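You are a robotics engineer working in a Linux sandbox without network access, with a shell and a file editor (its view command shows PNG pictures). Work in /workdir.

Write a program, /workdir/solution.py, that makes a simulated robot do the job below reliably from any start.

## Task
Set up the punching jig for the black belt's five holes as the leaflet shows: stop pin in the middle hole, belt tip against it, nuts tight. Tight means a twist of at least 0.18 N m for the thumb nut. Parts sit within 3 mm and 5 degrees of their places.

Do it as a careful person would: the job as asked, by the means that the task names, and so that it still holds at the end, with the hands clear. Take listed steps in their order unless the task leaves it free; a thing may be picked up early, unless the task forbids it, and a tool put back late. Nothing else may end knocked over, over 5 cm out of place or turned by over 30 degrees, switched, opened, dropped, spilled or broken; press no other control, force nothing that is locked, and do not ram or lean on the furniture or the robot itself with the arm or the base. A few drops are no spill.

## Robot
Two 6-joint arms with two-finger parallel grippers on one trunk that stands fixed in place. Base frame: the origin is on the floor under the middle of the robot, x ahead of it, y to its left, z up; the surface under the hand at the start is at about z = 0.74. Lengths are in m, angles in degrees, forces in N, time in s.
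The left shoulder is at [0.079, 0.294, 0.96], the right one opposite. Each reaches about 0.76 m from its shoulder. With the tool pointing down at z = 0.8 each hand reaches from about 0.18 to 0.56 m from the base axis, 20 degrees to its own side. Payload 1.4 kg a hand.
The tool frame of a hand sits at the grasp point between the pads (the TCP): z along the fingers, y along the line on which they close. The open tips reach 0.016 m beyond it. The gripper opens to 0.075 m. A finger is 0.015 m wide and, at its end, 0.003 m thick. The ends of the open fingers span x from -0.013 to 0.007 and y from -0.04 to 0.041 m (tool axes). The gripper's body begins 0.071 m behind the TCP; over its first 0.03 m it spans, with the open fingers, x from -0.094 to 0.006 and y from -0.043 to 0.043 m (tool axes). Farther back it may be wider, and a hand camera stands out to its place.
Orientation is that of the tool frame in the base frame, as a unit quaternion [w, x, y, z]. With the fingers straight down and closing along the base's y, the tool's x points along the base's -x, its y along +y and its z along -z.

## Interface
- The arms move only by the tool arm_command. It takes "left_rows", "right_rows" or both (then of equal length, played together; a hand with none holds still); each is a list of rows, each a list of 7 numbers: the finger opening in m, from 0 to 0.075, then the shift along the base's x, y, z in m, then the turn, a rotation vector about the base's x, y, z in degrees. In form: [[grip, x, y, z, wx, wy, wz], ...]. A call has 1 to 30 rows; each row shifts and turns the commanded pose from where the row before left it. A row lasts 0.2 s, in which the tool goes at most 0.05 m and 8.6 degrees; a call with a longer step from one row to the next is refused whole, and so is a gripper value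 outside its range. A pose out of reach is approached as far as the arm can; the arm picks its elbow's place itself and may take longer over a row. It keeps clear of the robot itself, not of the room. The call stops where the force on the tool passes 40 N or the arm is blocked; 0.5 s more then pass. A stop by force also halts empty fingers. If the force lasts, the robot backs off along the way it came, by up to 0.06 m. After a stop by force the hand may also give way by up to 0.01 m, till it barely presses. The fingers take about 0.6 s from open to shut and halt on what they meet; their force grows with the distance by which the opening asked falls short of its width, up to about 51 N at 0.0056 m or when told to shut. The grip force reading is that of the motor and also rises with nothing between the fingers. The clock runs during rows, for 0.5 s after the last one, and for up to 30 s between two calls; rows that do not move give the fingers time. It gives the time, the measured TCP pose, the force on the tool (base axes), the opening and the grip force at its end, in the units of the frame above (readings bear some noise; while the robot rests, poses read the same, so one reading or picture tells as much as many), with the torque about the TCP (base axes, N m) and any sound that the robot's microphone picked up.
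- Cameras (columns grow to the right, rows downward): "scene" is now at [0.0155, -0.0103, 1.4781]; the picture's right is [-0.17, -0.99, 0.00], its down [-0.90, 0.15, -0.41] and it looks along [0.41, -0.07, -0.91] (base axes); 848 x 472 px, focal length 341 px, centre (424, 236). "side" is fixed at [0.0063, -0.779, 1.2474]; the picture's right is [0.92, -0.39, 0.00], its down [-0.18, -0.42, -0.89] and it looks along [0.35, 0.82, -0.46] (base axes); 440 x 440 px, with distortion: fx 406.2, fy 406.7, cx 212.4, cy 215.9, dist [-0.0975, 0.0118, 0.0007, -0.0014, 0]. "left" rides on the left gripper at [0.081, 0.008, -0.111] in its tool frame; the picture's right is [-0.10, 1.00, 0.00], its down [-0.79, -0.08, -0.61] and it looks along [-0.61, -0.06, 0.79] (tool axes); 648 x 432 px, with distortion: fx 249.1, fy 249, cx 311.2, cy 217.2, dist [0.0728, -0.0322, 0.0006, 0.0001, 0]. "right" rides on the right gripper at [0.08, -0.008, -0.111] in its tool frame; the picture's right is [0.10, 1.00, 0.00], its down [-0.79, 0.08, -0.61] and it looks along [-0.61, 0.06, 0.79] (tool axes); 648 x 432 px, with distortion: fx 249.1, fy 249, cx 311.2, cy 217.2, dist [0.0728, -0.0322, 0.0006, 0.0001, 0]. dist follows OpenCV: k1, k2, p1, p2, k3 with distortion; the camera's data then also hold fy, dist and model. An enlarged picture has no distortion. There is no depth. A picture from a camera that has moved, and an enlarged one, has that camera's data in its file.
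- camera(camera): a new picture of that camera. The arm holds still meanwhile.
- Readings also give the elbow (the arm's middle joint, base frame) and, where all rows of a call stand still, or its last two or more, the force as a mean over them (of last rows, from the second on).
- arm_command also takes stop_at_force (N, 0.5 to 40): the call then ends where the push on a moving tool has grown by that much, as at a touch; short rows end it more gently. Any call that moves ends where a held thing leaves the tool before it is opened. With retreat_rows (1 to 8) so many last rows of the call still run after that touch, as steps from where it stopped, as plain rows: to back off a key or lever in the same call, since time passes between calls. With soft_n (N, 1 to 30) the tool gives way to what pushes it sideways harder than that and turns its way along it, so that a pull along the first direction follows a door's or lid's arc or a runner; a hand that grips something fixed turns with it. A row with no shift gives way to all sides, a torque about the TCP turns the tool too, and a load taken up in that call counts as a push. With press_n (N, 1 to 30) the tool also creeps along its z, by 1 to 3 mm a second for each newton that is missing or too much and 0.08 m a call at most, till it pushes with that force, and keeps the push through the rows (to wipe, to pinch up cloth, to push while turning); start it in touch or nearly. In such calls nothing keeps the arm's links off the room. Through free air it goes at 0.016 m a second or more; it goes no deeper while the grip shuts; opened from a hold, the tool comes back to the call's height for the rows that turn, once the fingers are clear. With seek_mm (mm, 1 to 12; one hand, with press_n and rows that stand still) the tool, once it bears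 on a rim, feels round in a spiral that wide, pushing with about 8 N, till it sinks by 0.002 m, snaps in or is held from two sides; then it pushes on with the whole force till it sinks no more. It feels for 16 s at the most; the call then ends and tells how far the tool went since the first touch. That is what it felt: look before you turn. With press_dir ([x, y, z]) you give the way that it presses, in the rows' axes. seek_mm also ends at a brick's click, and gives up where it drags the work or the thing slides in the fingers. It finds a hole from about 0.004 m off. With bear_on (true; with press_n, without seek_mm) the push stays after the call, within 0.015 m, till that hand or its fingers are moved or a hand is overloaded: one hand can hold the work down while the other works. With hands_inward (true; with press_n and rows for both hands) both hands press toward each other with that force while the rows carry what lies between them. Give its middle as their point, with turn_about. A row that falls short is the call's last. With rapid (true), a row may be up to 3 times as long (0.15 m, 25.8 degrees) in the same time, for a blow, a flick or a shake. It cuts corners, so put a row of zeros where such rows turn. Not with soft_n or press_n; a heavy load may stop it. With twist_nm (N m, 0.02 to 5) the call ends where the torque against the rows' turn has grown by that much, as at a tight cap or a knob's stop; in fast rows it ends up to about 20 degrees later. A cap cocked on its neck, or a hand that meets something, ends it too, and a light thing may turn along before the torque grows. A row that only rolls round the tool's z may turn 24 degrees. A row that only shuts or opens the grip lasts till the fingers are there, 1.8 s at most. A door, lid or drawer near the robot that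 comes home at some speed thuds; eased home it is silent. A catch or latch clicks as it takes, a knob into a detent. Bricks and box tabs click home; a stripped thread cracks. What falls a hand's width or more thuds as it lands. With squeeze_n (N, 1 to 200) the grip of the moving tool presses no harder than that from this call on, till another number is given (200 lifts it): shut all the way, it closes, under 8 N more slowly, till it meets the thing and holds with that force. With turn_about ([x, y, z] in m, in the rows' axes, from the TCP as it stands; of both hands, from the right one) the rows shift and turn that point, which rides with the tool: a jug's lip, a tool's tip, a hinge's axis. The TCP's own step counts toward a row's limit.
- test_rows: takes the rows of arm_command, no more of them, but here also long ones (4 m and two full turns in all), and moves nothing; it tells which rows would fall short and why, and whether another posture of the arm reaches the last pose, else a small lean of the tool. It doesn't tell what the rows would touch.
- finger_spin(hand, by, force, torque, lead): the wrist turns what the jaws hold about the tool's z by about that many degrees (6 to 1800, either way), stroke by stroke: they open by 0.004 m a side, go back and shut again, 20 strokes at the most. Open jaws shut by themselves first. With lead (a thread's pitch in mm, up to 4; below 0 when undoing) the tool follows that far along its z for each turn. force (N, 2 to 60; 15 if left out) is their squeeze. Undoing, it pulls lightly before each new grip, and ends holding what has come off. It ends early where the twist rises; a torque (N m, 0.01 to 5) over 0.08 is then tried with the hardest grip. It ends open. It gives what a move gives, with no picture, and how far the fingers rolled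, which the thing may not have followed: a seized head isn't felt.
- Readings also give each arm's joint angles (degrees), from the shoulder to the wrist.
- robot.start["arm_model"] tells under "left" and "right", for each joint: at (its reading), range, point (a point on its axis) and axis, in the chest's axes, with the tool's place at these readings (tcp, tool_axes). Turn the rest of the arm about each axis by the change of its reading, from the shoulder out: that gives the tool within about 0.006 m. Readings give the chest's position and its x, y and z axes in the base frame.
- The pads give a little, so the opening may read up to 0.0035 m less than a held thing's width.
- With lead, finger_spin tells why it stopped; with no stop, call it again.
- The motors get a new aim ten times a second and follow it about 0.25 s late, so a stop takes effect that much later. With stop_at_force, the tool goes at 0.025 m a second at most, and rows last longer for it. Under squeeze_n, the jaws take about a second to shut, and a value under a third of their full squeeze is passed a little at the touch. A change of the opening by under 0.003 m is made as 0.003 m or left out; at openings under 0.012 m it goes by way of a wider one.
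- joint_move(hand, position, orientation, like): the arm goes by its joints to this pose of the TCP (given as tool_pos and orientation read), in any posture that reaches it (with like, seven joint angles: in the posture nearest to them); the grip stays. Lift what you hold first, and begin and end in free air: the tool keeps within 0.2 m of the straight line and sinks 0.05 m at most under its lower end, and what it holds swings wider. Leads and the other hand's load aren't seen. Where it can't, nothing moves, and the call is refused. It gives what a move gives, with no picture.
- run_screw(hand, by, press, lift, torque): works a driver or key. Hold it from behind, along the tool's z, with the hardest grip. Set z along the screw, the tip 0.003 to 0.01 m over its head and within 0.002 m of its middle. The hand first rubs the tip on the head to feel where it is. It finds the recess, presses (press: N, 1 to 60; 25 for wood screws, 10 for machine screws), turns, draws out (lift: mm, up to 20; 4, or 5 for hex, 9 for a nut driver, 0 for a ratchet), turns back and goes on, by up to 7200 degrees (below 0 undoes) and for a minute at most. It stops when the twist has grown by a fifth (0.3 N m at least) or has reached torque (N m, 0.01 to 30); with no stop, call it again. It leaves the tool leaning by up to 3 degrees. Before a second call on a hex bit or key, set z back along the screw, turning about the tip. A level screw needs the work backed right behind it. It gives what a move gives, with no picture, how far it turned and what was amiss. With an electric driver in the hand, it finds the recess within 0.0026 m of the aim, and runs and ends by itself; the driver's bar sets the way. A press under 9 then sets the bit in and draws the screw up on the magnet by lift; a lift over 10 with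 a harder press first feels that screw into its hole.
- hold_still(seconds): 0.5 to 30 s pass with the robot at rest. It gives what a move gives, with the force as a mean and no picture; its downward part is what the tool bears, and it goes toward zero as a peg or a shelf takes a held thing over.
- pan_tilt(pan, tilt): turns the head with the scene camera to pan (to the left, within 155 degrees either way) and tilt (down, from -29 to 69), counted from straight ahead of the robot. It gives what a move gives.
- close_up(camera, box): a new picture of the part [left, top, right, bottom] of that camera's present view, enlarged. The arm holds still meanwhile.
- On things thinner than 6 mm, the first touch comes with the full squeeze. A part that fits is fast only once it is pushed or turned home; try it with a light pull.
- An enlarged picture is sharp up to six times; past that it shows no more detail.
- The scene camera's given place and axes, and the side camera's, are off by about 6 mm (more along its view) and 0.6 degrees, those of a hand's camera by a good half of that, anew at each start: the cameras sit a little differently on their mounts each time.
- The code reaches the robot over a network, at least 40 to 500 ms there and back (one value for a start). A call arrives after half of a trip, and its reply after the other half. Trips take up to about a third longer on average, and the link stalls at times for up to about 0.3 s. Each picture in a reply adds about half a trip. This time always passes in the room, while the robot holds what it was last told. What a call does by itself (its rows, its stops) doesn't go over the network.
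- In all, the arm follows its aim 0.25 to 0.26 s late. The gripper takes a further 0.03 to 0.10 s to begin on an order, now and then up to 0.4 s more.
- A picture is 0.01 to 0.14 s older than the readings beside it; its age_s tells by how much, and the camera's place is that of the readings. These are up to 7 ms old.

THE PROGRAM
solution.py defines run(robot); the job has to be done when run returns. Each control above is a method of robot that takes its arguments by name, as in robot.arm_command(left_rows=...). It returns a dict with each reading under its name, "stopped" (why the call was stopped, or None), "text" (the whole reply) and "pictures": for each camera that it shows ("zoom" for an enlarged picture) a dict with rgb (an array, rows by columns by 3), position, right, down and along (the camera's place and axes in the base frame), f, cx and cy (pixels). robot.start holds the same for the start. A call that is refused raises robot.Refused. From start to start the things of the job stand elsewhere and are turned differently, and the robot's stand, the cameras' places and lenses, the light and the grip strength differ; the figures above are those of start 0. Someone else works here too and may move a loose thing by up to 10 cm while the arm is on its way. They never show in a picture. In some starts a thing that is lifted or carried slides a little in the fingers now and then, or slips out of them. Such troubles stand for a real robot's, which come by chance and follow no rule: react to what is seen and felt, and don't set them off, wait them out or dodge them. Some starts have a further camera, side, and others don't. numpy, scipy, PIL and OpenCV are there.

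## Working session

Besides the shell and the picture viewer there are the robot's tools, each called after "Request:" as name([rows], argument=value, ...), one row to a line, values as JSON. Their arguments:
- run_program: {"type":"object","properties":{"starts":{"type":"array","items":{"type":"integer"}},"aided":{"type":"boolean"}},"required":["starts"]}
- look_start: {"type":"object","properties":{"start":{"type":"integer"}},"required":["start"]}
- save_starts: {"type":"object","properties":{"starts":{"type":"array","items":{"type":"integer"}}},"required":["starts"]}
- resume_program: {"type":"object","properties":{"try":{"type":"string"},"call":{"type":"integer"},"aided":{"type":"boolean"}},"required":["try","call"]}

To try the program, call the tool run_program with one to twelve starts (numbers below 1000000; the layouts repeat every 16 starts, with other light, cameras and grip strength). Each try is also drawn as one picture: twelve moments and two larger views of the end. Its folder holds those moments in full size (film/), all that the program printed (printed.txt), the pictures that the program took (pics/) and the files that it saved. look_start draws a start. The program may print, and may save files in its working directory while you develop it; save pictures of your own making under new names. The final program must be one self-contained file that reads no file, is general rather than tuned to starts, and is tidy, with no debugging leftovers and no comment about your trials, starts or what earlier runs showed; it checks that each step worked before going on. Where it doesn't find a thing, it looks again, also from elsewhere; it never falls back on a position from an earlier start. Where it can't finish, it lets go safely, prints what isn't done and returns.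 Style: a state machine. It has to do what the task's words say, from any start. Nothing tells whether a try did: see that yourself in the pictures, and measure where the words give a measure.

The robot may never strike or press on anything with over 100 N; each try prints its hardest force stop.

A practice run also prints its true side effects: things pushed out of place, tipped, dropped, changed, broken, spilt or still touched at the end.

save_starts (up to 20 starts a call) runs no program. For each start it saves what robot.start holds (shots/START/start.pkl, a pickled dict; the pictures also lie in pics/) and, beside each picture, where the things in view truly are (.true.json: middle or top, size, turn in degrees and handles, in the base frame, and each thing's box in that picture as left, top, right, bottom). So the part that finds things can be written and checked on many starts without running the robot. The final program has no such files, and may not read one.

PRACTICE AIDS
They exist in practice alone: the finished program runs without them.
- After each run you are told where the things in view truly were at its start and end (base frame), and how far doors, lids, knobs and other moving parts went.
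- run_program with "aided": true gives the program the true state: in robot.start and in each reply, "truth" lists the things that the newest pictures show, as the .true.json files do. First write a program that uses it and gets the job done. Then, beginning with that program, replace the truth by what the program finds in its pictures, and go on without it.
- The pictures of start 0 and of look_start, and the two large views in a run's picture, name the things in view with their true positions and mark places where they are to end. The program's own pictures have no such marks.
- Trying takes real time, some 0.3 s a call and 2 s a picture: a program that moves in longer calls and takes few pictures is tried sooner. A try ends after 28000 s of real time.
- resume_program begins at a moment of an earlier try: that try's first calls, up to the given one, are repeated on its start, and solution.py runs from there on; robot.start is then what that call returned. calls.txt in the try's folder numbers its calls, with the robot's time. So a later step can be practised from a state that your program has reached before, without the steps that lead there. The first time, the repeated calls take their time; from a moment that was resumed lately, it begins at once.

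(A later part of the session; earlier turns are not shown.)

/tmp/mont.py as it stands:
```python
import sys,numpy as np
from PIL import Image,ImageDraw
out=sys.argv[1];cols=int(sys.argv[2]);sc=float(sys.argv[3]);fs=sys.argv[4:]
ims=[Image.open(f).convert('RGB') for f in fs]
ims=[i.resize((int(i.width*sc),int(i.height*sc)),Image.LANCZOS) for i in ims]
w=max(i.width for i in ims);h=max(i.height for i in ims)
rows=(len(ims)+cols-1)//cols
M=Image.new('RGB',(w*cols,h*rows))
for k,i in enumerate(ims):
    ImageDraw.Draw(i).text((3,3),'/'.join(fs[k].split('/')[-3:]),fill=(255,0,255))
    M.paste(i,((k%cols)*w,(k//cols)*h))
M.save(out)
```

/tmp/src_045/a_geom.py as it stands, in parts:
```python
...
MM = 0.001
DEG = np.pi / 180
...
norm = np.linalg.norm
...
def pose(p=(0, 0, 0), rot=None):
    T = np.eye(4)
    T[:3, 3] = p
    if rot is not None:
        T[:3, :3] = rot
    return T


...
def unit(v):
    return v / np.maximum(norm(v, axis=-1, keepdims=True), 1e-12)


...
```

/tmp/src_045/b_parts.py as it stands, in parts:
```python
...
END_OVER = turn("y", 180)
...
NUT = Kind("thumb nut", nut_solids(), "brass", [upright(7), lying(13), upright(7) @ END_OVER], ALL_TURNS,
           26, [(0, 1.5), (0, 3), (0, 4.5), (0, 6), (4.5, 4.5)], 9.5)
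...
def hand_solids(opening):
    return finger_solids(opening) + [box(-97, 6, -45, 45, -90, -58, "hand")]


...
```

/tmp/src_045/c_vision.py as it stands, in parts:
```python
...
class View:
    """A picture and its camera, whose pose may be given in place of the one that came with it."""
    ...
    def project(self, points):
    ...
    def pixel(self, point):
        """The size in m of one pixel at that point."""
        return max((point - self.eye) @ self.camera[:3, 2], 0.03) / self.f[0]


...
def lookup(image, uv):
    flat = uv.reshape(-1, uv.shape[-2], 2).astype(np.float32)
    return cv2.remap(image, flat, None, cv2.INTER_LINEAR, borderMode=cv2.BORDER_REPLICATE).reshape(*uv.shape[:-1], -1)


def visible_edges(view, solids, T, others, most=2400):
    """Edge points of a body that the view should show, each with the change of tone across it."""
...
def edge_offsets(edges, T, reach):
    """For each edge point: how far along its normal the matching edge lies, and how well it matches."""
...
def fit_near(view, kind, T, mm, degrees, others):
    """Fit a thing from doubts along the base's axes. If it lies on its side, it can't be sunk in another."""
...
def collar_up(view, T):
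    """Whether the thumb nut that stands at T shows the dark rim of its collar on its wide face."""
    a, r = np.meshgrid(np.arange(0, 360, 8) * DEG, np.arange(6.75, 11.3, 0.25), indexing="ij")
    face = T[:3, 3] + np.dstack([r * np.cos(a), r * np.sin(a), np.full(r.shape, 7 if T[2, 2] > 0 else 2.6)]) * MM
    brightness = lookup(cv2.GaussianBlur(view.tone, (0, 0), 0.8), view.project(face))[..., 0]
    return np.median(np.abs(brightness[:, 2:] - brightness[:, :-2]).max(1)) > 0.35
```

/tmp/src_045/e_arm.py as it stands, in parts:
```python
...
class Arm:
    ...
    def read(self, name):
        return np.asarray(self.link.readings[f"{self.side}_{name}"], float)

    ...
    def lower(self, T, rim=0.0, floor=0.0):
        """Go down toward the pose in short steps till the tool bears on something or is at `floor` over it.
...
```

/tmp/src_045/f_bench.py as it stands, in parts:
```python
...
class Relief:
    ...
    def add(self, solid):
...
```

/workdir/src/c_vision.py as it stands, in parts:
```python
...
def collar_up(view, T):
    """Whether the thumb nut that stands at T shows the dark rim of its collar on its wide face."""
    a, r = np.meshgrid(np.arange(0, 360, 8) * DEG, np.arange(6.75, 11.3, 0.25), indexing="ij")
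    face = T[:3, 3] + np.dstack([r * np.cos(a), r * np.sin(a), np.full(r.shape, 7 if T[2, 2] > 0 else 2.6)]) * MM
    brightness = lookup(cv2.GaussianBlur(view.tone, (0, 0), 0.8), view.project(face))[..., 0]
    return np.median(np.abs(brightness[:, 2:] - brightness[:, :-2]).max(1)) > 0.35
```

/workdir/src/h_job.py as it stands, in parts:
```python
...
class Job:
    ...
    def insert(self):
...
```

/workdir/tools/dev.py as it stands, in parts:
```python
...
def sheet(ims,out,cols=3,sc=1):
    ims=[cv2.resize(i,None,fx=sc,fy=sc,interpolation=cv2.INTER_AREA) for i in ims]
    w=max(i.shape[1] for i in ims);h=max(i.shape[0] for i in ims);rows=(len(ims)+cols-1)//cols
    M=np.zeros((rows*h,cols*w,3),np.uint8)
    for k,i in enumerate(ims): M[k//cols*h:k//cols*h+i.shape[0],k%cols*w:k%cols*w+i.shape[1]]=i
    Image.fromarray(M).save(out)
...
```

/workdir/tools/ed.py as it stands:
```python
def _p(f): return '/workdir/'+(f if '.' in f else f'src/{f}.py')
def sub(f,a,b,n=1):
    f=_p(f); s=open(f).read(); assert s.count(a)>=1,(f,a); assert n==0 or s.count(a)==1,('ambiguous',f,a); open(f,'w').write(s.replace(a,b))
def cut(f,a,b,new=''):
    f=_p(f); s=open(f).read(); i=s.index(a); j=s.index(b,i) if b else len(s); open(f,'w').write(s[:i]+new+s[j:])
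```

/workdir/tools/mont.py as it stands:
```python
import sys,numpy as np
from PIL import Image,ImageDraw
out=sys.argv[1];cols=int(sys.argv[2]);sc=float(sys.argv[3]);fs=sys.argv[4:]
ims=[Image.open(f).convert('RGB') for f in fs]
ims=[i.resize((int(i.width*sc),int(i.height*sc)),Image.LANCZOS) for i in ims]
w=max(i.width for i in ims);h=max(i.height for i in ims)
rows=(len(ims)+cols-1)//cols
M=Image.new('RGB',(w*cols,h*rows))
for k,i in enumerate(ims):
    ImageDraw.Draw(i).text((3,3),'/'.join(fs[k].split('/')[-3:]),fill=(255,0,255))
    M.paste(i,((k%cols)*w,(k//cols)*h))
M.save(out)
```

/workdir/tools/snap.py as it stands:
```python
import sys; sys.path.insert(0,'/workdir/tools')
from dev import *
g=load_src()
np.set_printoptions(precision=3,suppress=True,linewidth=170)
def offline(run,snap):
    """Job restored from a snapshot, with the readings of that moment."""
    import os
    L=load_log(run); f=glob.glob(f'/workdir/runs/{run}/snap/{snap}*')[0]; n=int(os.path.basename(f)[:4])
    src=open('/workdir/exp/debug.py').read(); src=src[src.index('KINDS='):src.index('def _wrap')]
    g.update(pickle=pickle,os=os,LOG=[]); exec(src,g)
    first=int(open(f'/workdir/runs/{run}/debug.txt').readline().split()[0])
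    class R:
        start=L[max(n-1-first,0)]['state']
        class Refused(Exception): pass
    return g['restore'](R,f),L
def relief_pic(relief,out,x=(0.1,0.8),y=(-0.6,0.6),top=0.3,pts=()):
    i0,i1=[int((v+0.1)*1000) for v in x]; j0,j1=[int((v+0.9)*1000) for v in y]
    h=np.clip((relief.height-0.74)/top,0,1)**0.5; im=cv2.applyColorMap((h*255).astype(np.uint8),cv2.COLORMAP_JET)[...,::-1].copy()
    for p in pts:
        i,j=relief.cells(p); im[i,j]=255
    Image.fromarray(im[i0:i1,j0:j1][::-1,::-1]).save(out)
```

View /tmp/m.png

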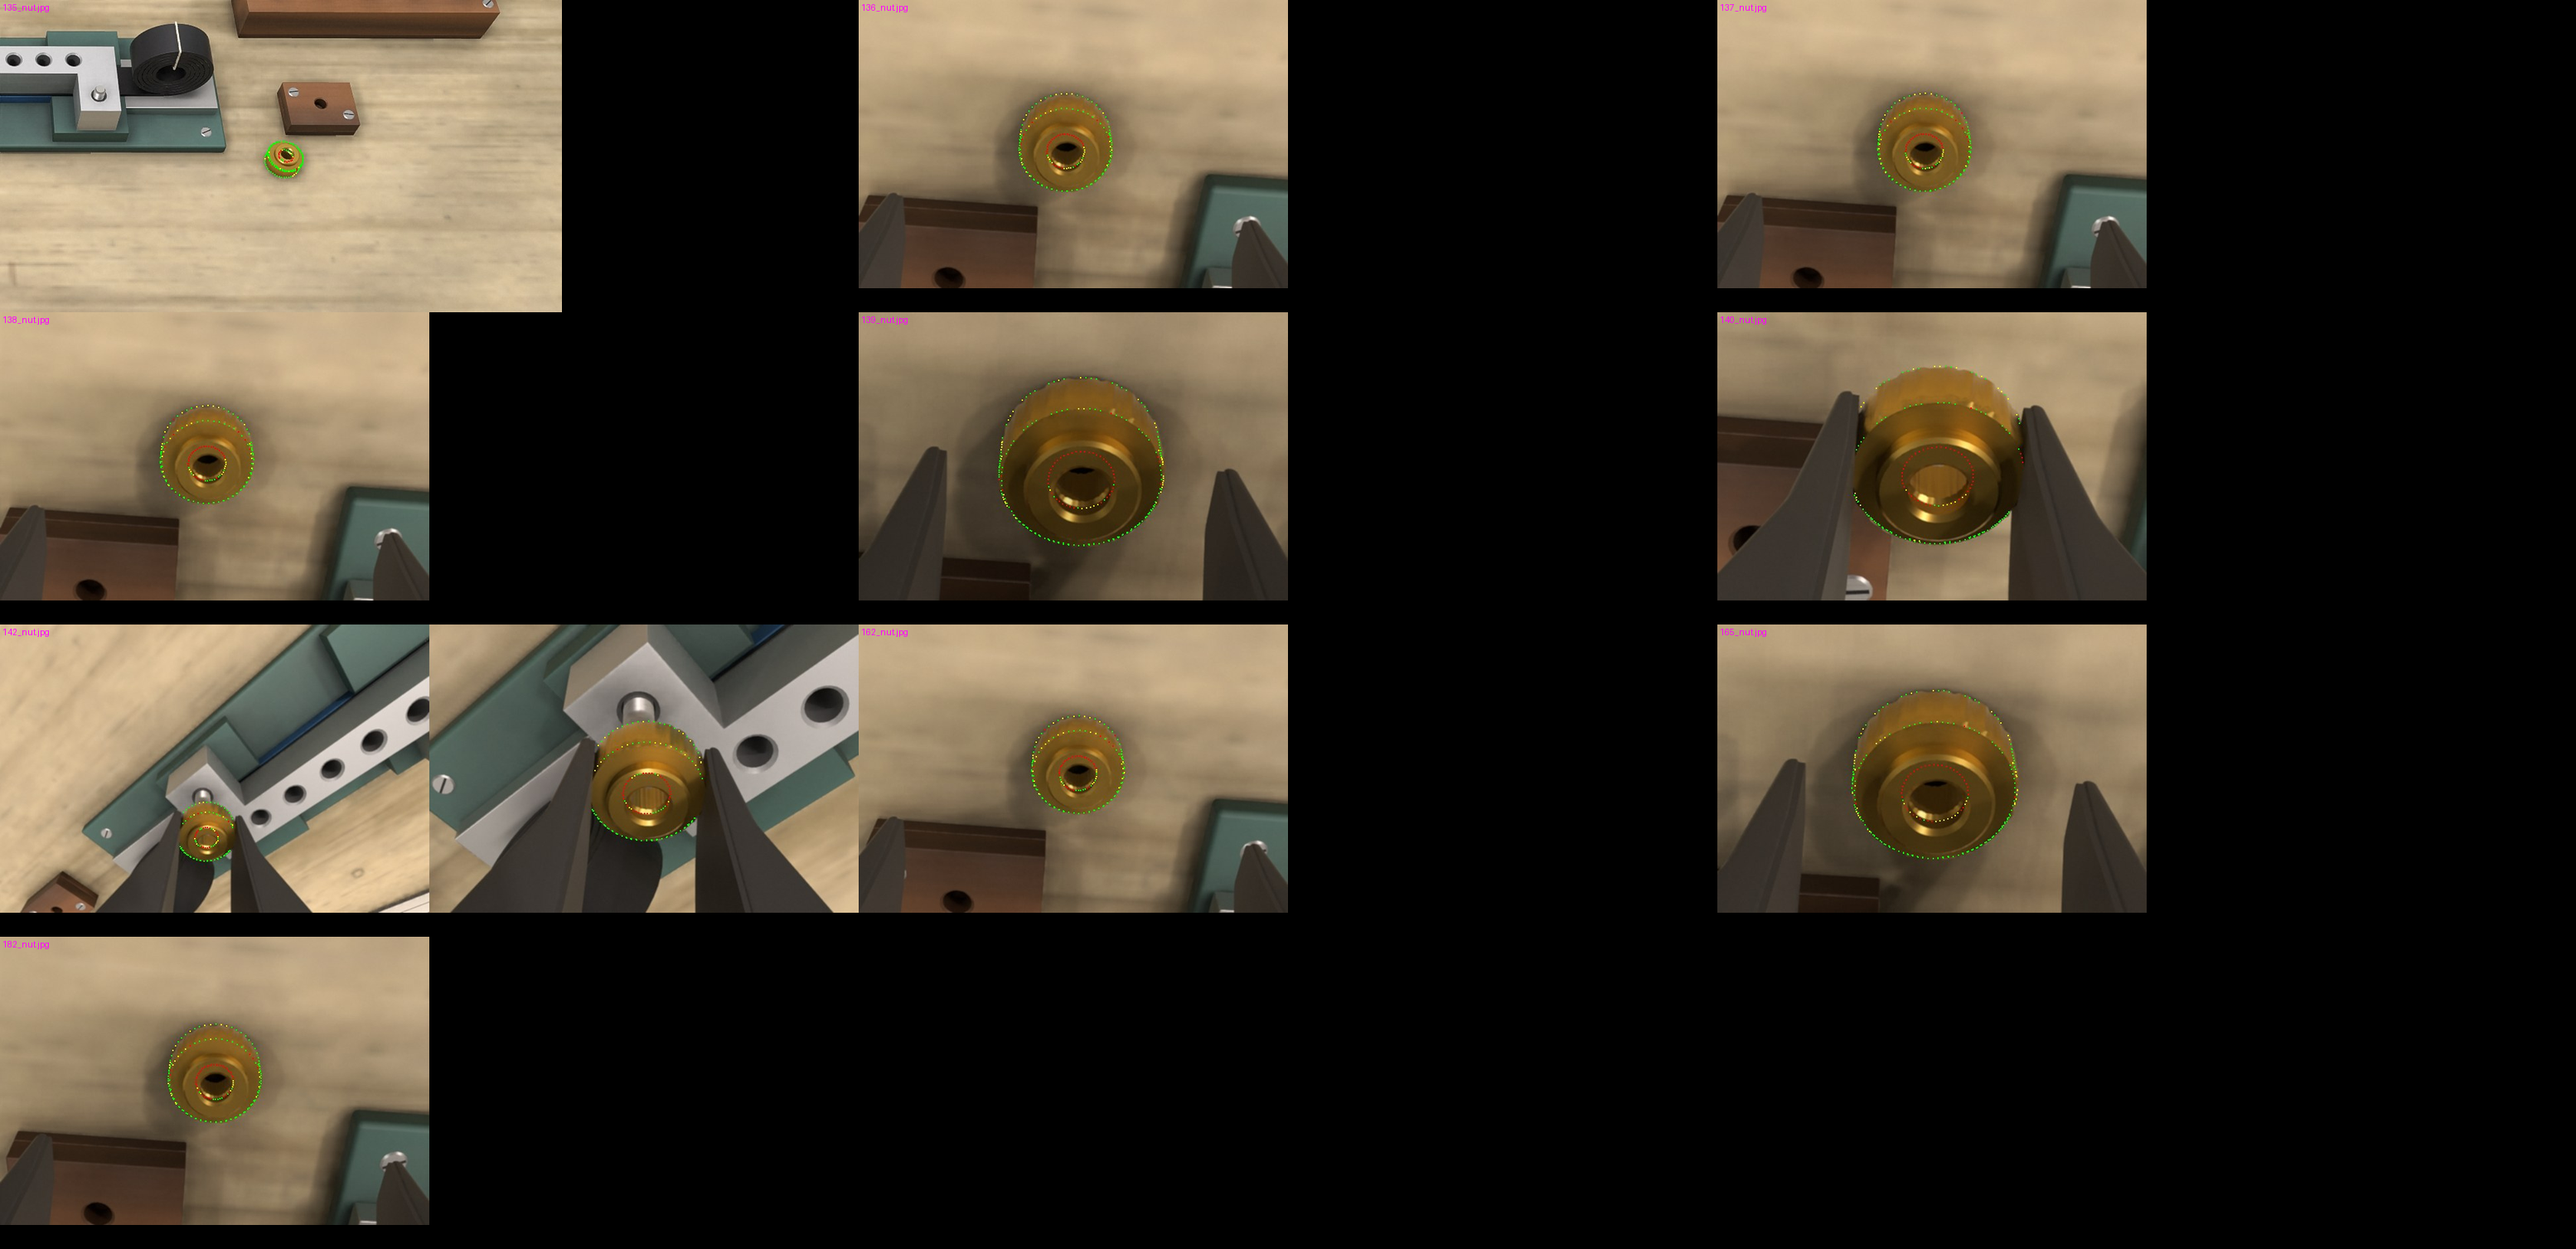

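```bash
cd /workdir && cat > /tmp/n1.py <<'EOF'
import sys; sys.path.insert(0,'/workdir/tools')
from snap import *
globals().update(g)
import os
D=[]
for d in sorted(glob.glob('/workdir/runs/0[234]*')):
    run=os.path.basename(d)
    if run<'027' or not os.path.exists(d+'/fits.pkl'): continue
    F=[f for f in pickle.load(open(d+'/fits.pkl','rb')) if f['name']=='nut' and abs(f['T0'][2,2])>0.9 and f['T0'][2,3]<0.76 and f['cams'][0][1][2,3]<1.2 and np.sqrt(f['cov'][:3,:3].trace())>7e-3 and f['fit'][2]>0.35]
    if not F: continue
    L=pickle.load(open(d+'/log.pkl','rb')); seen=set()
    for f in F:
        c,cam=f['cams'][0]
        if c in seen: continue
        seen.add(c); p=list(L[c-1]['out']['pictures'].values())[0]
        st=L[c-1]['state']; T=f['others'][-1][2]
        side=min(('left','right'),key=lambda s:np.linalg.norm(np.array(st[s+'_tool_pos'])-T[:3,3]))
        D.append(dict(run=run,n=f['n'],pic=p,cam=cam,T0=f['T0'],hand=(st[side+'_grip_width'],T)))
pickle.dump(D,open('/tmp/nuts.pkl','wb')); print(len(D))
EOF
python /tmp/n1.py
cat > /tmp/n2.py <<'EOF'
import sys; sys.path.insert(0,'/workdir/tools')
from snap import *
globals().update(g)
D=pickle.load(open('/tmp/nuts.pkl','rb')); rows=[]; ims=[]
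for d in D:
    view=View(dict(d['pic'],rgb=cv2.imdecode(d['pic']['rgb'],1)),d['cam']); others=[(hand_solids(d['hand'][0]),d['hand'][1])]
    up=d['T0'] if d['T0'][2,2]>0 else d['T0']@END_OVER; r=[]
    for T in (up,up@END_OVER):
        f=fit_near(view,NUT,T,(6,6,1.5),(.6,.6,5),others)
        e=visible_edges(view,NUT.solids,f.pose,others); off,m=edge_offsets(e,f.pose,3); ag=np.minimum(m/.35,1)*np.exp(-.5*(off/1.5)**2)
        rad=norm(e.points[:,:2],axis=1)/MM
        r+=[f.quality,(f.pose[2,3]-T[2,3])*1e3,ag[rad<6].mean() if (rad<6).any() else -1,ag[(rad>6)&(rad<10)].mean() if ((rad>6)&(rad<10)).any() else -1]
        if T is up: fu=f
    ang=np.degrees(np.arccos(unit(view.eye-up[:3,3])[2]))
    rows.append((d['run'],d['n'],collar_up(view,fu.pose),ang,*r))
    uv=view.project(fu.pose[:3,3]).astype(int); s=int(0.02/view.pixel(up[:3,3])); im=cv2.resize(cv2.getRectSubPix(view.rgb,(2*s,2*s),tuple(map(float,uv))),(110,110),interpolation=cv2.INTER_AREA); cv2.putText(im,str(len(ims)),(2,10),0,.35,(0,0,255),1); ims.append(im)
pickle.dump(rows,open('/tmp/nutrows.pkl','wb'))
sheet(ims,'/tmp/m.png',15)
A=np.array([r[2:] for r in rows],float); inv_=np.array([('180' in r[0] or '223' in r[0]) for r in rows])
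for k,r in enumerate(rows):
    if inv_[k] or r[2] or r[6]<0.5 or r[10]>r[6]: print(k,r[0],r[1],r[2],np.array(r[3:]).round(2))
print(np.percentile(A[~inv_],[0,5,50,95,100],axis=0).round(2))
EOF
python /tmp/n2.py
```

```text
125
24 028_start132 210 False [ 4.65  0.79 -0.8   0.43 -1.    0.66  2.71  0.36  0.01]
25 028_start132 228 False [ 4.7   0.78 -0.83  0.46 -1.    0.64  2.2   0.39  0.04]
26 028_start132 262 False [ 4.71  0.78 -0.88  0.44 -1.    0.63  2.5   0.31  0.08]
27 028_start132 280 False [ 4.63  0.76 -0.76  0.38 -1.    0.65  2.56  0.38  0.06]
28 028_start132 316 False [ 4.77  0.76 -0.72  0.4  -1.    0.65  2.66  0.31  0.02]
29 028_start132 336 False [ 4.63  0.76 -0.65  0.42 -1.    0.64  2.89  0.39  0.04]
30 028_start132 504 False [ 4.67  0.77 -0.86  0.45 -1.    0.6   2.69  0.39  0.06]
31 028_start132 522 False [ 4.86  0.76 -1.    0.41 -1.    0.62  2.77  0.34  0.03]
37 028_start138 132 False [ 3.35  0.65 -0.6   0.25 -1.    0.57  1.79  0.31 -1.  ]
43 028_start142 188 False [ 2.07  0.74 -0.51  0.3  -1.    0.58  2.55  0.22 -1.  ]
45 028_start148 185 False [ 3.91  0.68  0.22  0.13 -1.    0.57  3.64  0.15 -1.  ]
46 028_start148 203 False [ 3.65  0.65  0.33  0.11 -1.    0.54  3.7   0.2  -1.  ]
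47 028_start148 237 False [ 3.98  0.67  0.08  0.11 -1.    0.6   3.49  0.21 -1.  ]
48 028_start148 255 False [ 3.73  0.65  0.52  0.13 -1.    0.54  3.87  0.24 -1.  ]
49 028_start148 291 False [ 3.9   0.68  0.45  0.12 -1.    0.58  3.85  0.25  0.04]
50 028_start148 312 False [ 3.94  0.68  0.22  0.1  -1.    0.6   3.62  0.25 -1.  ]
51 028_start148 469 False [ 4.08  0.68  0.36  0.14 -1.    0.58  3.6   0.23  0.04]
52 028_start148 487 False [ 4.24  0.66  0.19  0.14 -1.    0.55  3.43  0.22 -1.  ]
53 030_start132 1 False [ 2.15  0.72 -0.69  0.26 -1.    0.58  1.85  0.25 -1.  ]
56 032_start161 101 False [40.49  0.63  0.66  0.13 -1.    0.62  3.94  0.2   0.15]
61 032_start164 192 False [ 3.06  0.75 -0.2   0.37 -1.    0.56  1.35  0.31 -1.  ]
70 032_start170 113 False [ 3.04  0.68  0.51  0.34 -1.    0.59  1.94  0.34 -1.  ]
71 032_start171 104 False [49.19  0.71  1.74  0.4   0.63  0.48  1.5   0.16  0.19]
77 032_start180 178 False [31.71  0.79 -2.14  0.67 -1.    0.58  0.38  0.22  0.05]
78 032_start180 207 False [ 2.95  0.68 -0.13  0.2  -1.    0.51  1.63  0.22 -1.  ]
79 032_start180 225 True [ 2.66  0.59 -3.09  0.28 -1.    0.52  0.11  0.2  -1.  ]
80 032_start180 242 True [ 2.88  0.59 -3.43  0.33 -1.    0.56 -1.08  0.26 -1.  ]
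81 032_start180 261 True [ 2.96  0.68 -3.6   0.35 -1.    0.47  0.25  0.19 -1.  ]
82 032_start180 279 True [ 4.72  0.74 -3.06  0.43 -1.    0.54  0.16  0.22  0.  ]
83 033_start180 1 True [ 2.99  0.66 -3.52  0.26 -1.    0.53 -0.24  0.17 -1.  ]
84 033_start180 18 True [ 2.85  0.59 -3.05  0.28 -1.    0.45  0.08  0.1  -1.  ]
85 033_start180 35 True [ 2.88  0.68 -3.34  0.39 -1.    0.51 -0.2   0.25 -1.  ]
86 033_start180 53 True [ 3.16  0.66 -3.36  0.29 -1.    0.52  0.15  0.2  -1.  ]
87 033_start180 54 True [ 6.98  0.66 -2.52  0.35 -1.    0.57 -1.69  0.33  0.05]
88 034_start192 111 False [10.81  0.47 -0.35  0.15 -1.    0.5   1.59  0.29  0.01]
92 034_start193 130 False [40.19  0.56  0.53  0.05 -1.    0.52  3.26  0.14  0.11]
99 045_start209 142 False [40.75  0.58  0.05  0.02 -1.    0.57  3.36  0.16  0.15]
106 045_start212 218 False [ 2.37  0.69 -0.14  0.16 -1.    0.62  3.06  0.25 -1.  ]
112 045_start218 196 False [ 4.64  0.67  1.19  0.19 -1.    0.51  2.29  0.24 -1.  ]
118 045_start222 125 False [ 3.2   0.62 -0.34  0.29 -1.    0.52  1.78  0.3  -1.  ]
119 045_start223 104 False [39.97  0.72  0.46  0.53 -1.    0.59  2.84  0.23  0.22]
120 045_start223 126 False [24.88  0.75 -0.87  0.61 -1.    0.6   0.38  0.31  0.06]
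121 045_start223 136 False [25.45  0.63 -3.21  0.23 -1.    0.67 -2.75  0.54  0.6 ]
122 045_start223 162 False [25.    0.65 -3.59  0.26 -1.    0.69 -3.07  0.6   0.61]
123 045_start223 182 False [25.18  0.63 -3.41  0.22 -1.    0.64 -2.8   0.49  0.53]
124 045_start223 204 False [24.7   0.62 -3.7   0.2  -1.    0.64 -3.06  0.49  0.6 ]
[[ 0.    2.07  0.47 -2.86  0.02 -1.    0.48 -1.59  0.14 -1.  ]
 [ 0.    3.25  0.65 -2.17  0.12 -1.    0.52 -0.81  0.2  -1.  ]
 [ 0.   25.44  0.76 -0.4   0.6  -1.    0.59  1.64  0.28  0.13]
 [ 0.   40.74  0.82  1.22  0.82 -1.    0.64  3.79  0.39  0.34]
 [ 0.   49.19  0.87  3.37  0.93  0.63  0.66  6.4   0.45  0.51]]
```

View /tmp/m.png

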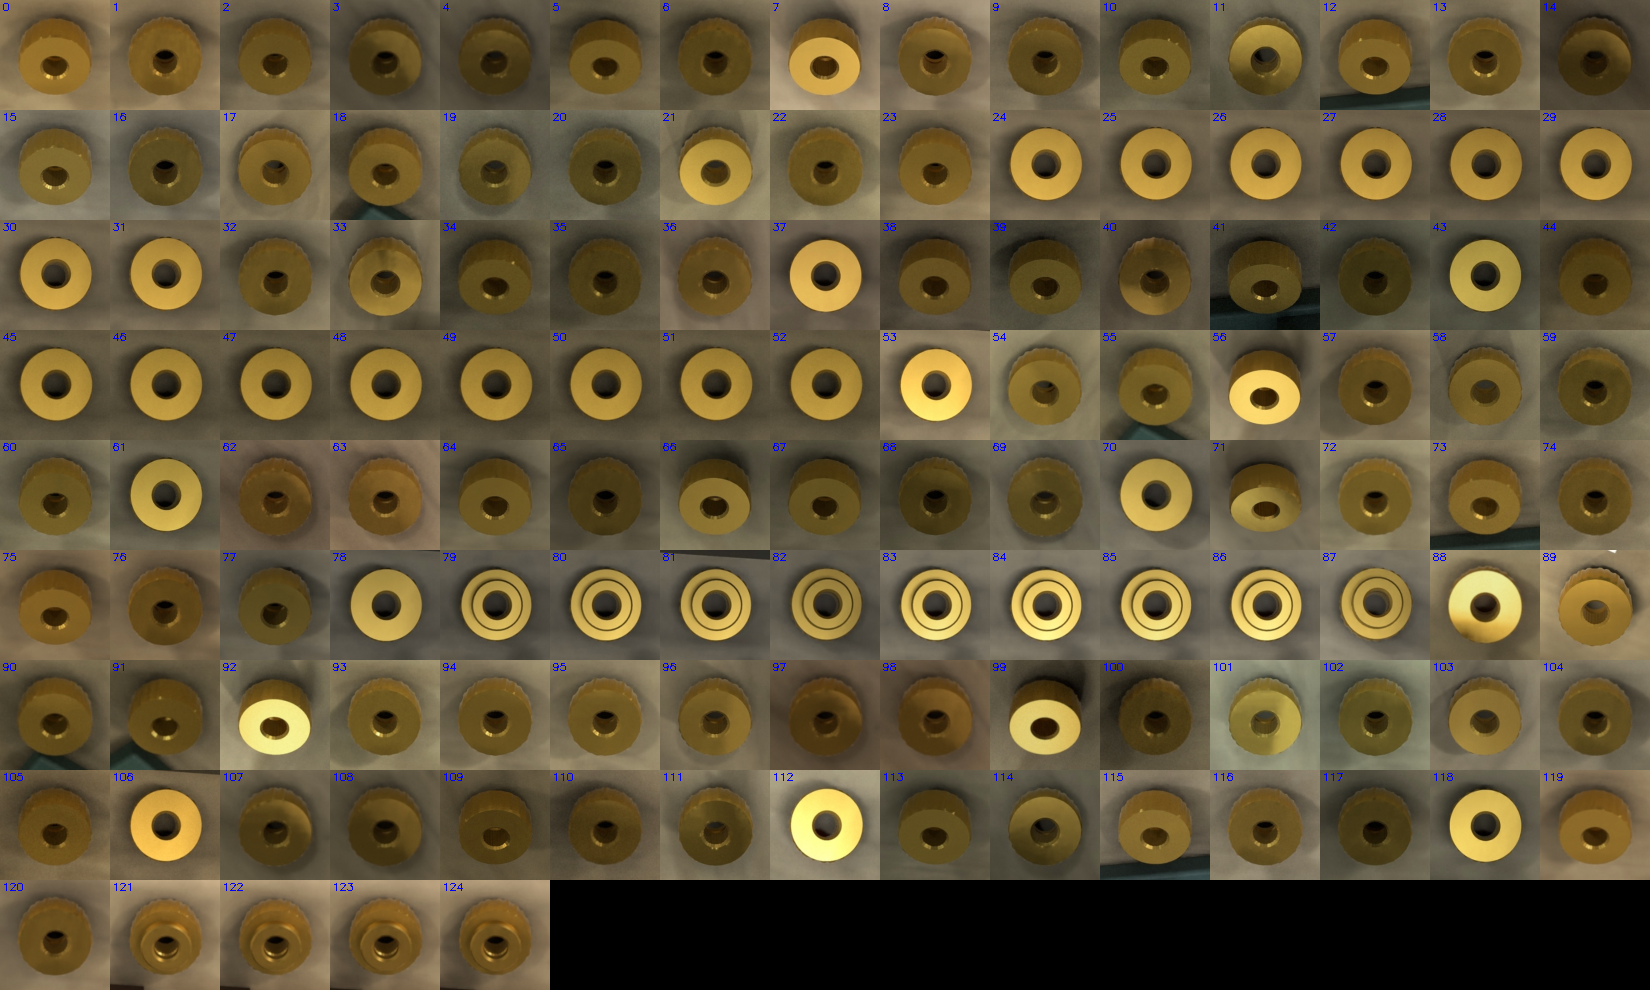

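```bash
cd /workdir && cat > /tmp/n3.py <<'EOF'
import sys; sys.path.insert(0,'/workdir/tools')
from snap import *
globals().update(g)
D=pickle.load(open('/tmp/nuts.pkl','rb')); rows=[]
def stats(view,T):
    a, r = np.meshgrid(np.arange(0, 360, 8) * DEG, np.arange(6.75, 11.3, 0.25), indexing="ij")
    face = T[:3, 3] + np.dstack([r * np.cos(a), r * np.sin(a), np.full(r.shape, 7 if T[2, 2] > 0 else 2.6)]) * MM
    out=[]
    for blur in (0.8,1.5):
        b = lookup(cv2.GaussianBlur(view.tone, (0, 0), blur), view.project(face))[..., 0]
        d1=np.abs(b[:, 2:] - b[:, :-2]).max(1); d2=np.abs(b[:,6:]-2*b[:,3:-3]+b[:,:-6]).max(1)
        out+=[np.median(d1),np.percentile(d1,70),np.median(d2),np.percentile(d2,70)]
    return out
for k,d in enumerate(D):
    view=View(dict(d['pic'],rgb=cv2.imdecode(d['pic']['rgb'],1)),d['cam']); others=[(hand_solids(d['hand'][0]),d['hand'][1])]
    up=d['T0'] if d['T0'][2,2]>0 else d['T0']@END_OVER
    rows.append([stats(view,fit_near(view,NUT,T,(6,6,1.5),(.6,.6,5),others).pose) for T in (up,up@END_OVER)])
A=np.array(rows); I=np.zeros(len(D),bool); I[79:88]=I[121:]=True
for h in (0,1):
    print('hyp',h,'upright max',A[~I,h].max(0),A[~I,h].argmax(0),'\n  p95',np.percentile(A[~I,h],95,axis=0),'\n  inverted min',A[I,h].min(0))
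EOF
python /tmp/n3.py
```

```text
hyp 0 upright max [0.069 0.084 0.129 0.142 0.041 0.05  0.068 0.08 ] [101  91  91  91 100  98 100 100] 
  p95 [0.056 0.063 0.089 0.105 0.029 0.037 0.048 0.057] 
  inverted min [0.182 0.244 0.358 0.43  0.131 0.177 0.257 0.303]
hyp 1 upright max [0.07  0.079 0.118 0.137 0.049 0.082 0.068 0.077] [91 91 91 91 71 71 91 71] 
  p95 [0.054 0.064 0.091 0.109 0.03  0.041 0.05  0.062] 
  inverted min [0.182 0.25  0.349 0.417 0.135 0.17  0.249 0.302]
```

```bash
cd /workdir && python - <<'EOF'
import sys; sys.path.insert(0,'/workdir/tools')
from ed import *
sub('c_vision','''shows the dark rim of its collar on its wide face''','''shows its collar's rim; the other face is plain''')
sub('c_vision','''    brightness = lookup(cv2.GaussianBlur(view.tone, (0, 0), 0.8), view.project(face))[..., 0]
    return np.median(np.abs(brightness[:, 2:] - brightness[:, :-2]).max(1)) > 0.35
''','''    light = lookup(cv2.GaussianBlur(view.tone, (0, 0), 1.5), view.project(face))[..., 0]
    return np.median(np.abs(light[:, 6:] - 2 * light[:, 3:-3] + light[:, :-6]).max(1)) > 0.13
''')
EOF
grep -n "TROUBLE" runs/045_start213/debug.txt | head -2; awk '$1>185 && $1<225' runs/045_start213/debug.txt | grep -v "step\|settle\| jig \| finger " | cut -c1-190 | head -40; ls runs/045_start213/fits | grep belt | head -12 | tr '\n' ' '
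```

```text
196:208    TROUBLE the right arm was stopped: stopped in row 6 (right hand): the held thing left the tool; the commanded pose is now the measured one
350:358    TROUBLE the belt is not to be seen
187   fit 74 S nut q0.00 0 [0. 0. 0. 0. 0. 0.]
187   fit 75 S nut q0.00 0 [0. 0. 0. 0. 0. 0.]
187 == plan stop pin t=288
189    plan right tilt -0 pinch [97.5  0.  10. ] open 0.039 final True [ 43.  14. 137.  29.  -0.  53.] [ 25.  31. 105.  44.  -0.  65.]
189 == approach belt t=288
192   fit 77 H belt q0.82 116 [ 0.05  0.74 -0.5  -0.3  -0.09 -0.2 ]
192   fit 78 H belt q0.81 116 [ 0.06  0.74 -0.5  -0.3  -0.06  6.8 ]
192   fit 79 H belt q0.82 116 [ 0.05  0.74 -0.5  -0.29 -0.12 -7.19]
195   fit 80 H belt q0.73 121 [-1.39  0.59  0.42  0.01 -0.03  0.21]
196 == grasp belt t=304
203   lower -> -0.5 off [ 0.36  0.52 -0.49]
206   fit 81 H belt q0.74 79 [ 0.3   0.16  1.24  0.43 -0.11 -0.18]
206    grip 0.0247 34.1 None Tz -0.01
206 == carry belt t=316
208    TROUBLE the right arm was stopped: stopped in row 6 (right hand): the held thing left the tool; the commanded pose is now the measured one
208 == recover belt t=321
211 == survey belt t=326
216   fit 83 S nut q0.00 0 [0. 0. 0. 0. 0. 0.]
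216   fit 84 S nut q0.00 0 [0. 0. 0. 0. 0. 0.]
217   fit 86 S belt q0.08 230 [ 2.05  0.69  0.11  0.   -0.03  3.14]
218   fit 87 S belt q0.28 204 [-0.2   1.37 -0.23  0.04  0.01 -0.51]
218   guesses belt ['0.70@0.242,-0.071', '0.70@0.396,-0.091'] -> None
219   fit 88 S belt q0.08 238 [ 0.83 -1.3   0.52 -1.56  0.11  3.8 ]
219   fit 89 S belt q0.08 231 [ 1.27 -0.44  0.41 -1.12 -0.13  3.3 ]
219   fit 90 S belt q0.07 235 [ 0.57 -0.09  0.19  0.85 -1.02 -3.8 ]
219   guesses belt ['0.61@0.242,-0.059', '0.58@0.243,-0.069', '0.54@0.243,-0.069'] -> None
220   fit 91 S belt q0.28 191 [ 1.71  3.37  0.1   0.05 -0.1   0.65]
220   fit 92 S belt q0.34 198 [ 3.7  -0.15  0.28 -0.01 -0.07  2.58]
220   fit 93 S belt q0.37 198 [ 4.07  0.88  0.38 -0.01 -0.1   2.59]
220   fit 94 S belt q0.23 212 [ 2.34  3.5   0.14  0.05 -0.01 -1.51]
221   fit 95 S belt q0.12 174 [-1.19  0.04 -0.02  0.   -0.02 -3.39]
222   fit 96 S belt q0.31 211 [ 0.66  7.55  1.74 -0.34 -0.11 -0.67]
223   fit 97 S belt q0.25 177 [-1.08  1.6  -0.31  0.02 -0.04 -1.73]
223   fit 98 S belt q0.23 145 [ 3.02  4.36  0.32  0.08 -0.   -1.57]
224   fit 99 S belt q0.17 232 [ 1.59  1.16  0.4   0.01 -0.06 -0.16]
007_belt.jpg 077_belt.jpg 078_belt.jpg 079_belt.jpg 080_belt.jpg 081_belt.jpg 086_belt.jpg 087_belt.jpg 088_belt.jpg 089_belt.jpg 090_belt.jpg 091_belt.jpg 
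```

```bash
cd /workdir/runs/045_start213/fits; python /workdir/tools/mont.py /tmp/m.png 2 0.8 {093,086,081,080}_belt.jpg; ls /workdir/runs/045_start213/pics | sed -n 1,3p; sed -n 1,80p /workdir/src/d_kin.py
```

```text
000_left.json
000_left.png
000_right.json


# ---------------------------------------------------------------- the arms' geometry

SHOULDER_Z = 0.96
SHOULDER_OUT = 0.02
UPPER_ARM = 0.264
FOREARM = np.array([0.245, 0.0, 0.06])
WRIST_DROP = 0.074
WRIST_TO_TCP = np.array([-0.044, 0.0, -0.1663])
DOWN = np.diag([-1.0, 1.0, -1.0, 1.0])
# swing, shoulder, elbow, wrist pitch, wrist lean, roll
JOINT_LOW = np.array([-110.0, -40.0, 20.0, -86.0, -86.0, -117.0])
JOINT_HIGH = np.array([110.0, 116.0, 160.0, 87.0, 86.0, 117.0])
JOINT_AXES = (2, 1, 1, 1, 0, 2)


def arm_base(side):
    return np.array([0.06, 0.3 if side == "left" else -0.3, SHOULDER_Z])


def arm_frames(side, q):
    """The frame after each joint, and the tool's."""
    links = (arm_base(side), (SHOULDER_OUT, 0, 0), (0, 0, UPPER_ARM), FOREARM, (0, 0, -WRIST_DROP), (0, 0, 0))
    frames, T = [], np.eye(4)
    for link, axis, angle in zip(links, JOINT_AXES, q - np.array([0, 0, 90, 90, 0, 0])):
        T = T @ pose(link, rotation(np.eye(3)[axis] * angle * DEG))
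        frames.append(T)
    return frames + [T @ pose(WRIST_TO_TCP) @ DOWN]


def joints_for(side, T):
    """The joint angles for a tool pose; beyond reach, the elbow's angle lies under its range."""
    rot = T[:3, :3] @ DOWN[:3, :3]
    wrist = T[:3, 3] - rot @ WRIST_TO_TCP - arm_base(side)
    swing = np.arctan2(wrist[1], wrist[0])
    rot = rotation((0, 0, -swing)) @ rot
    pitch = np.arctan2(rot[0, 2], rot[2, 2])
    lean, roll = -np.arcsin(np.clip(rot[1, 2], -1, 1)), np.arctan2(rot[1, 0], rot[1, 1])
    out = np.hypot(wrist[0], wrist[1]) - SHOULDER_OUT + WRIST_DROP * np.sin(pitch)
    up = wrist[2] + WRIST_DROP * np.cos(pitch)
    fore = norm(FOREARM)
    cosine = (out ** 2 + up ** 2 - UPPER_ARM ** 2 - fore ** 2) / (2 * UPPER_ARM * fore)
    bend = np.arccos(np.clip(cosine, -1, 1))
    shoulder = np.arctan2(out, up) - np.arctan2(fore * np.sin(bend), UPPER_ARM + fore * np.cos(bend))
    elbow = bend + np.arctan2(FOREARM[2], FOREARM[0]) - 2 * max(cosine - 1, 0)
    return np.array([swing, shoulder, elbow, np.pi + pitch - shoulder - elbow, lean, roll]) / DEG


def joint_margin(q):
    """Degrees that the nearest joint keeps from the end of its range; at a nearly straight elbow they count less."""
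    return min((q - JOINT_LOW).min(), (JOINT_HIGH - q).min(), (q[2] - JOINT_LOW[2]) ** 2 / 50)


def sweep(side, A, B, count):
    """Tool poses from A to B round the arm's base, with the wrist turning within its range."""
    def coordinates(T):
        q, p = joints_for(side, T), T[:3, 3] - arm_base(side)
        return np.array([np.arctan2(p[1], p[0]) / DEG, np.hypot(p[0], p[1]), T[2, 3],
                         q[0], q[1] + q[2] + q[3] - 180, q[4], q[5]])

    poses = []
    for bearing, out, z, swing, pitch, lean, roll in np.linspace(coordinates(A), coordinates(B), count + 1)[1:]:
        p = arm_base(side) + out * np.array([np.cos(bearing * DEG), np.sin(bearing * DEG), 0])
        poses.append(shift(p[0], p[1], z) @ turn("z", swing) @ turn("y", pitch) @ turn("x", lean)
                     @ turn("z", roll) @ DOWN)
    return poses


def levers(side, q):
    """The lever in m by which the hand's weight turns each joint."""
    frames = arm_frames(side, q)
    weight = apply(frames[-1], (-0.044, 0, -0.11))
    arms = [(weight - T[:3, 3], T[:3, axis]) for T, axis in zip(frames, JOINT_AXES)]
    return np.array([r[0] * a[1] - r[1] * a[0] for r, a in arms])
```

View /tmp/m.png

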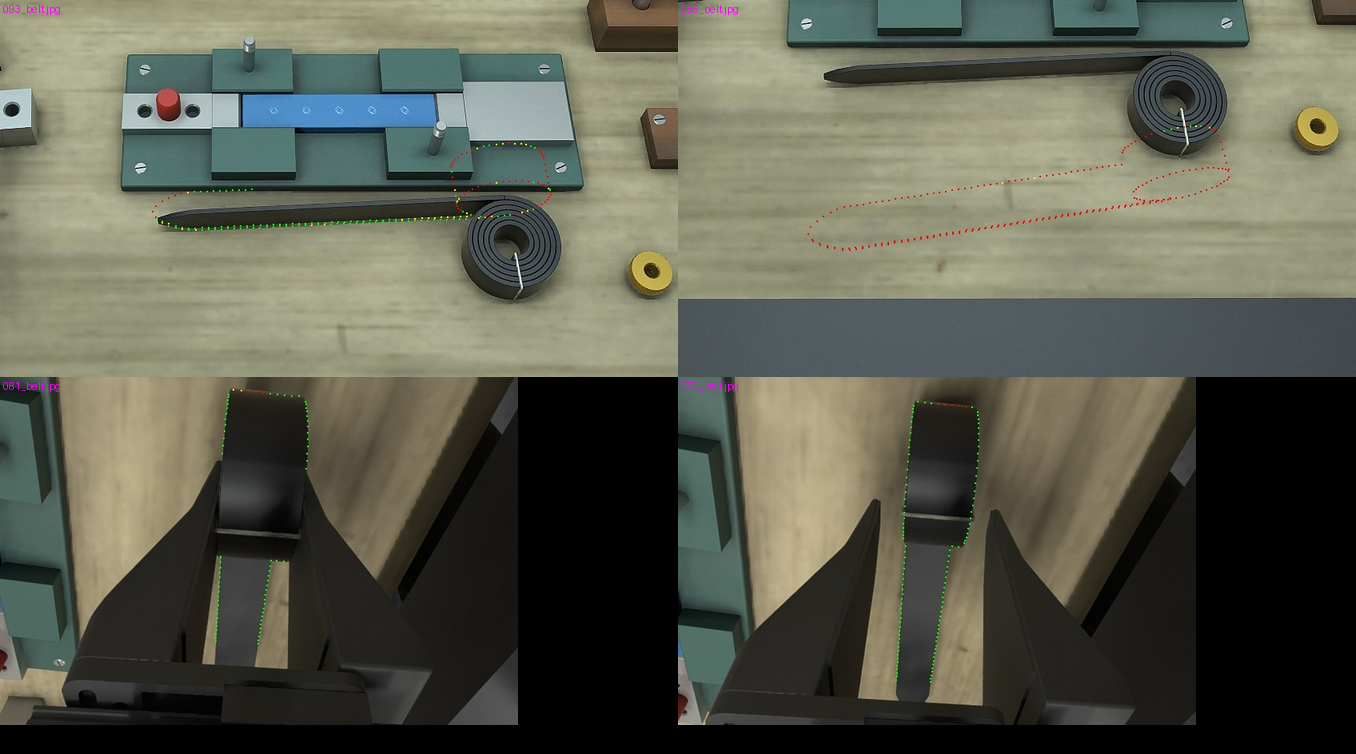

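```bash
cd /workdir && python - <<'EOF'
import glob,re,os
tot=0
for d in sorted(glob.glob('runs/0*')):
    f=d+'/debug.txt'
    if not os.path.exists(f): continue
    ls=open(f).read().split('\n')
    if not ls[0].startswith('0 '): continue
    tot+=1; cur=''
    for i,l in enumerate(ls):
        if ' == ' in l: cur=l
        if 'TROUBLE' in l and ('left the tool' in l or 'drop' in l.lower()):
            nxt=[x for x in ls[i:i+400] if 'TROUBLE' in x]
            print(os.path.basename(d),re.sub(r' t=.*','',cur),'| next troubles:',len(nxt)-1)
print(tot)
EOF
cat exp/drop.py
```

```text
016_start13 194 == grasp belt | next troubles: 7
017_start13 451 == grasp belt | next troubles: 9
021_start101 180 == grasp belt | next troubles: 0
021_start102 292 == grasp thumb nut | next troubles: 0
028_start130 230 == carry guide | next troubles: 4
028_start130 258 == grasp guide | next troubles: 3
028_start130 497 == carry thumb nut | next troubles: 2
028_start138 137 == carry stop pin | next troubles: 0
028_start140 491 == carry thumb nut | next troubles: 0
032_start163 244 == carry guide | next troubles: 0
032_start166 294 == grasp guide | next troubles: 0
032_start175 721 == carry punch | next troubles: 6
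032_start180 543 == grasp thumb nut | next troubles: 9
032_start180 800 == grasp thumb nut | next troubles: 2
034_start192 544 == grasp thumb nut | next troubles: 6
034_start192 767 == grasp punch | next troubles: 7
034_start193 1031 == grasp punch | next troubles: 0
034_start194 224 == grasp belt | next troubles: 1
034_start194 420 == grasp thumb nut | next troubles: 1
034_start194 763 == grasp punch | next troubles: 0
045_start210 243 == carry guide | next troubles: 1
045_start210 280 == carry guide | next troubles: 0
045_start212 263 == grasp guide | next troubles: 0
045_start213 206 == carry belt | next troubles: 2
045_start223 482 == carry thumb nut | next troubles: 9
89
import random
DROP=dict(at=None,done=set(),rng=None,p=dict(pad=.5,pin=.6,belt=.5,guide=.5,nut=.6,punch=.45,bar=.6))
_send=Arm.send
def send(self,rows,**o):
    if DROP['at']=='now' and len(rows)>=4 and self.grip==0 and not o:
        DROP['at']=None; k=DROP['rng'].randrange(2,len(rows)-1); w=self.opening+0.012
        rows=[[float(v) for v in (0 if i<k else w,*r)] for i,r in enumerate(rows[:k+2])]
        cut=max(len(rows)-30,0)
        for part in (rows[:cut],rows[cut:]):
            if part: r=self.link.call('arm_command',**{self.side+'_rows':part})
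        self.loosen(0.9); _send(self,[np.zeros(6)]*2)
        dbg('   DROPPED at',self.tool[:3,3],r['text'].split('\n')[-1][:80] if 'sound' in r['text'] else ''); return 'practice drop'
    return _send(self,rows,**o)
Arm.send=send
_grasp,_carry,_shut=Job.grasp,Job.carry,Job.shut
def grasp(self):
    i=self.bench.things.index(self.thing); DROP['at']=None
    if i not in DROP['done']:
        DROP['done'].add(i)
        if DROP['rng'].random()<DROP['p'][self.thing.kind.name.split()[-1]]: DROP['at']='now' if DROP['rng'].random()<0.3 else 'carry'
    return _grasp(self)
def carry(self):
    if DROP['at']=='carry':
        DROP['at']=None; arm,kind=self.arm,self.thing.kind
        top,across=route(arm,self.tool_for(kind.entry+0.015),np.vstack([hand_skin(kind.width),apply(self.held,kind.skin)]),self.relief)
        if gap(arm.tool,top)[0]>2*MM: arm.glide(top,0.02)
        DROP['at']='now'; arm.move(across); DROP['at']=None
    return _carry(self)
grasp.__name__,carry.__name__='grasp','carry'
Job.grasp,Job.carry=grasp,carry
def run(robot):
    DROP['rng']=random.Random(int(robot.start['pictures']['scene']['rgb'].sum()))
    try: Job(L(robot)).run()
    finally: finish_debug()
```

```bash
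cd /workdir && cat /tmp/a.py; python - <<'EOF'
import pickle,numpy as np
np.set_printoptions(precision=3,suppress=True,linewidth=170)
for run,a,b in (('045_start210',238,246),('045_start210',276,283),('045_start212',261,266),('045_start211',0,0)):
    L=pickle.load(open(f'runs/{run}/log.pkl','rb'))
    for l in L[a:b]:
        if l['name']!='arm_command': continue
        s='left' if 'left_rows' in l['args'] else 'right'; st=l['state']; R=np.array(l['args'][s+'_rows'])
        print(run,l['n'],len(R),'step',np.abs(R[:,1:4]).max().round(3),np.abs(R[:,4:]).max().round(1),'g',R[0,0],st[s+'_grip_width'],st[s+'_gripper_force'],np.array(st[s+'_ft_force']),np.array(st[s+'_tool_pos']),(l['out']['stopped'] or '')[:30],l['out'].get('sound',''))
    print()
EOF
```

```text
import sys; sys.path.insert(0,'/workdir/tools')
from dev import *
np.set_printoptions(precision=3,suppress=True,linewidth=200)
run,a,b,side=sys.argv[1],int(sys.argv[2]),int(sys.argv[3]),sys.argv[4]
L=pickle.load(open(f'/workdir/runs/{run}/log.pkl','rb'))
for l in L[a-1:b]:
    o=l['out']
    if l['name']!='arm_command': print(l['n'],l['name']); continue
    r=np.array(l['args'].get(side+'_rows',[[0]*7]))
    print(l['n'],len(r),'sum',(r[:,1:4].sum(0)*1e3).round(1),r[:,4:].sum(0).round(1),'pos',np.array(o[side+'_tool_pos']),'F',o[side+'_ft_force'],'q',o[side+'_joint angles'],'elb',o[side+'_elbow'],o['stopped'], [x for x in o['text'].split('\n') if 'short' in x or 'sound' in x or 'body' in x])
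045_start210 239 2 step 0.005 0.0 g 0.038 0.0381 0.2 [-1.6 -0.2  1.1] [0.258 0.149 0.759]  
045_start210 240 2 step 0.002 0.1 g 0.038 0.0381 0.0 [-0.3  0.3  1. ] [0.258 0.148 0.759]  
045_start210 241 2 step 0.0 0.0 g 0.0 0.024 49.5 [-2.1  1.7  0. ] [0.258 0.148 0.758]  
045_start210 242 6 step 0.01 0.0 g 0.0 0.024 49.8 [ 2.  -2.1 -4.5] [0.264 0.149 0.797]  
045_start210 244 4 step 0.014 0.0 g 0.0 0.0 38.3 [ 0.2  0.1 -1.4] [0.263 0.149 0.838] stopped in row 4 (left hand):  
045_start210 245 2 step 0.0 0.0 g 0.008 0.0081 0.0 [ 0.2 -0.7  1.5] [0.264 0.15  0.838]  
045_start210 246 6 step 0.01 0.0 g 0.008 0.0081 0.0 [ 0.6  0.  -1.7] [0.263 0.151 0.879]  

045_start210 277 2 step 0.002 0.1 g 0.038 0.0378 0.1 [-0.2 -0.4  0. ] [0.253 0.163 0.757]  
045_start210 278 2 step 0.0 0.0 g 0.0 0.024 50.0 [-2.1  0.7 -0.2] [0.254 0.164 0.757]  
045_start210 279 6 step 0.011 0.0 g 0.0 0.024 50.4 [-1.7 -0.7 -3.1] [0.267 0.163 0.797]  
045_start210 281 4 step 0.014 0.0 g 0.0 0.0 39.0 [ 0.5 -0.1 -1.2] [0.266 0.165 0.837] stopped in row 4 (left hand):  
045_start210 282 2 step 0.0 0.0 g 0.008 0.0081 0.1 [ 0.7 -1.3  0.6] [0.266 0.165 0.837]  
045_start210 283 6 step 0.01 0.0 g 0.008 0.0081 0.1 [ 0.2  1.  -0.8] [0.266 0.166 0.876]  

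045_start212 263 2 step 0.001 0.1 g 0.038 0.038 0.0 [-0.2 -0.8 -0.4] [0.317 0.252 0.787]  
045_start212 264 2 step 0.005 0.0 g 0.038 0.038 0.1 [-0.7 -0.3  1.3] [0.317 0.252 0.783]  
045_start212 265 2 step 0.005 0.0 g 0.038 0.038 0.0 [0.  0.5 1.2] [0.317 0.252 0.778]  
045_start212 266 2 step 0.005 0.1 g 0.038 0.038 0.1 [ 0.1 -0.7  1.5] [0.317 0.252 0.773]  
```

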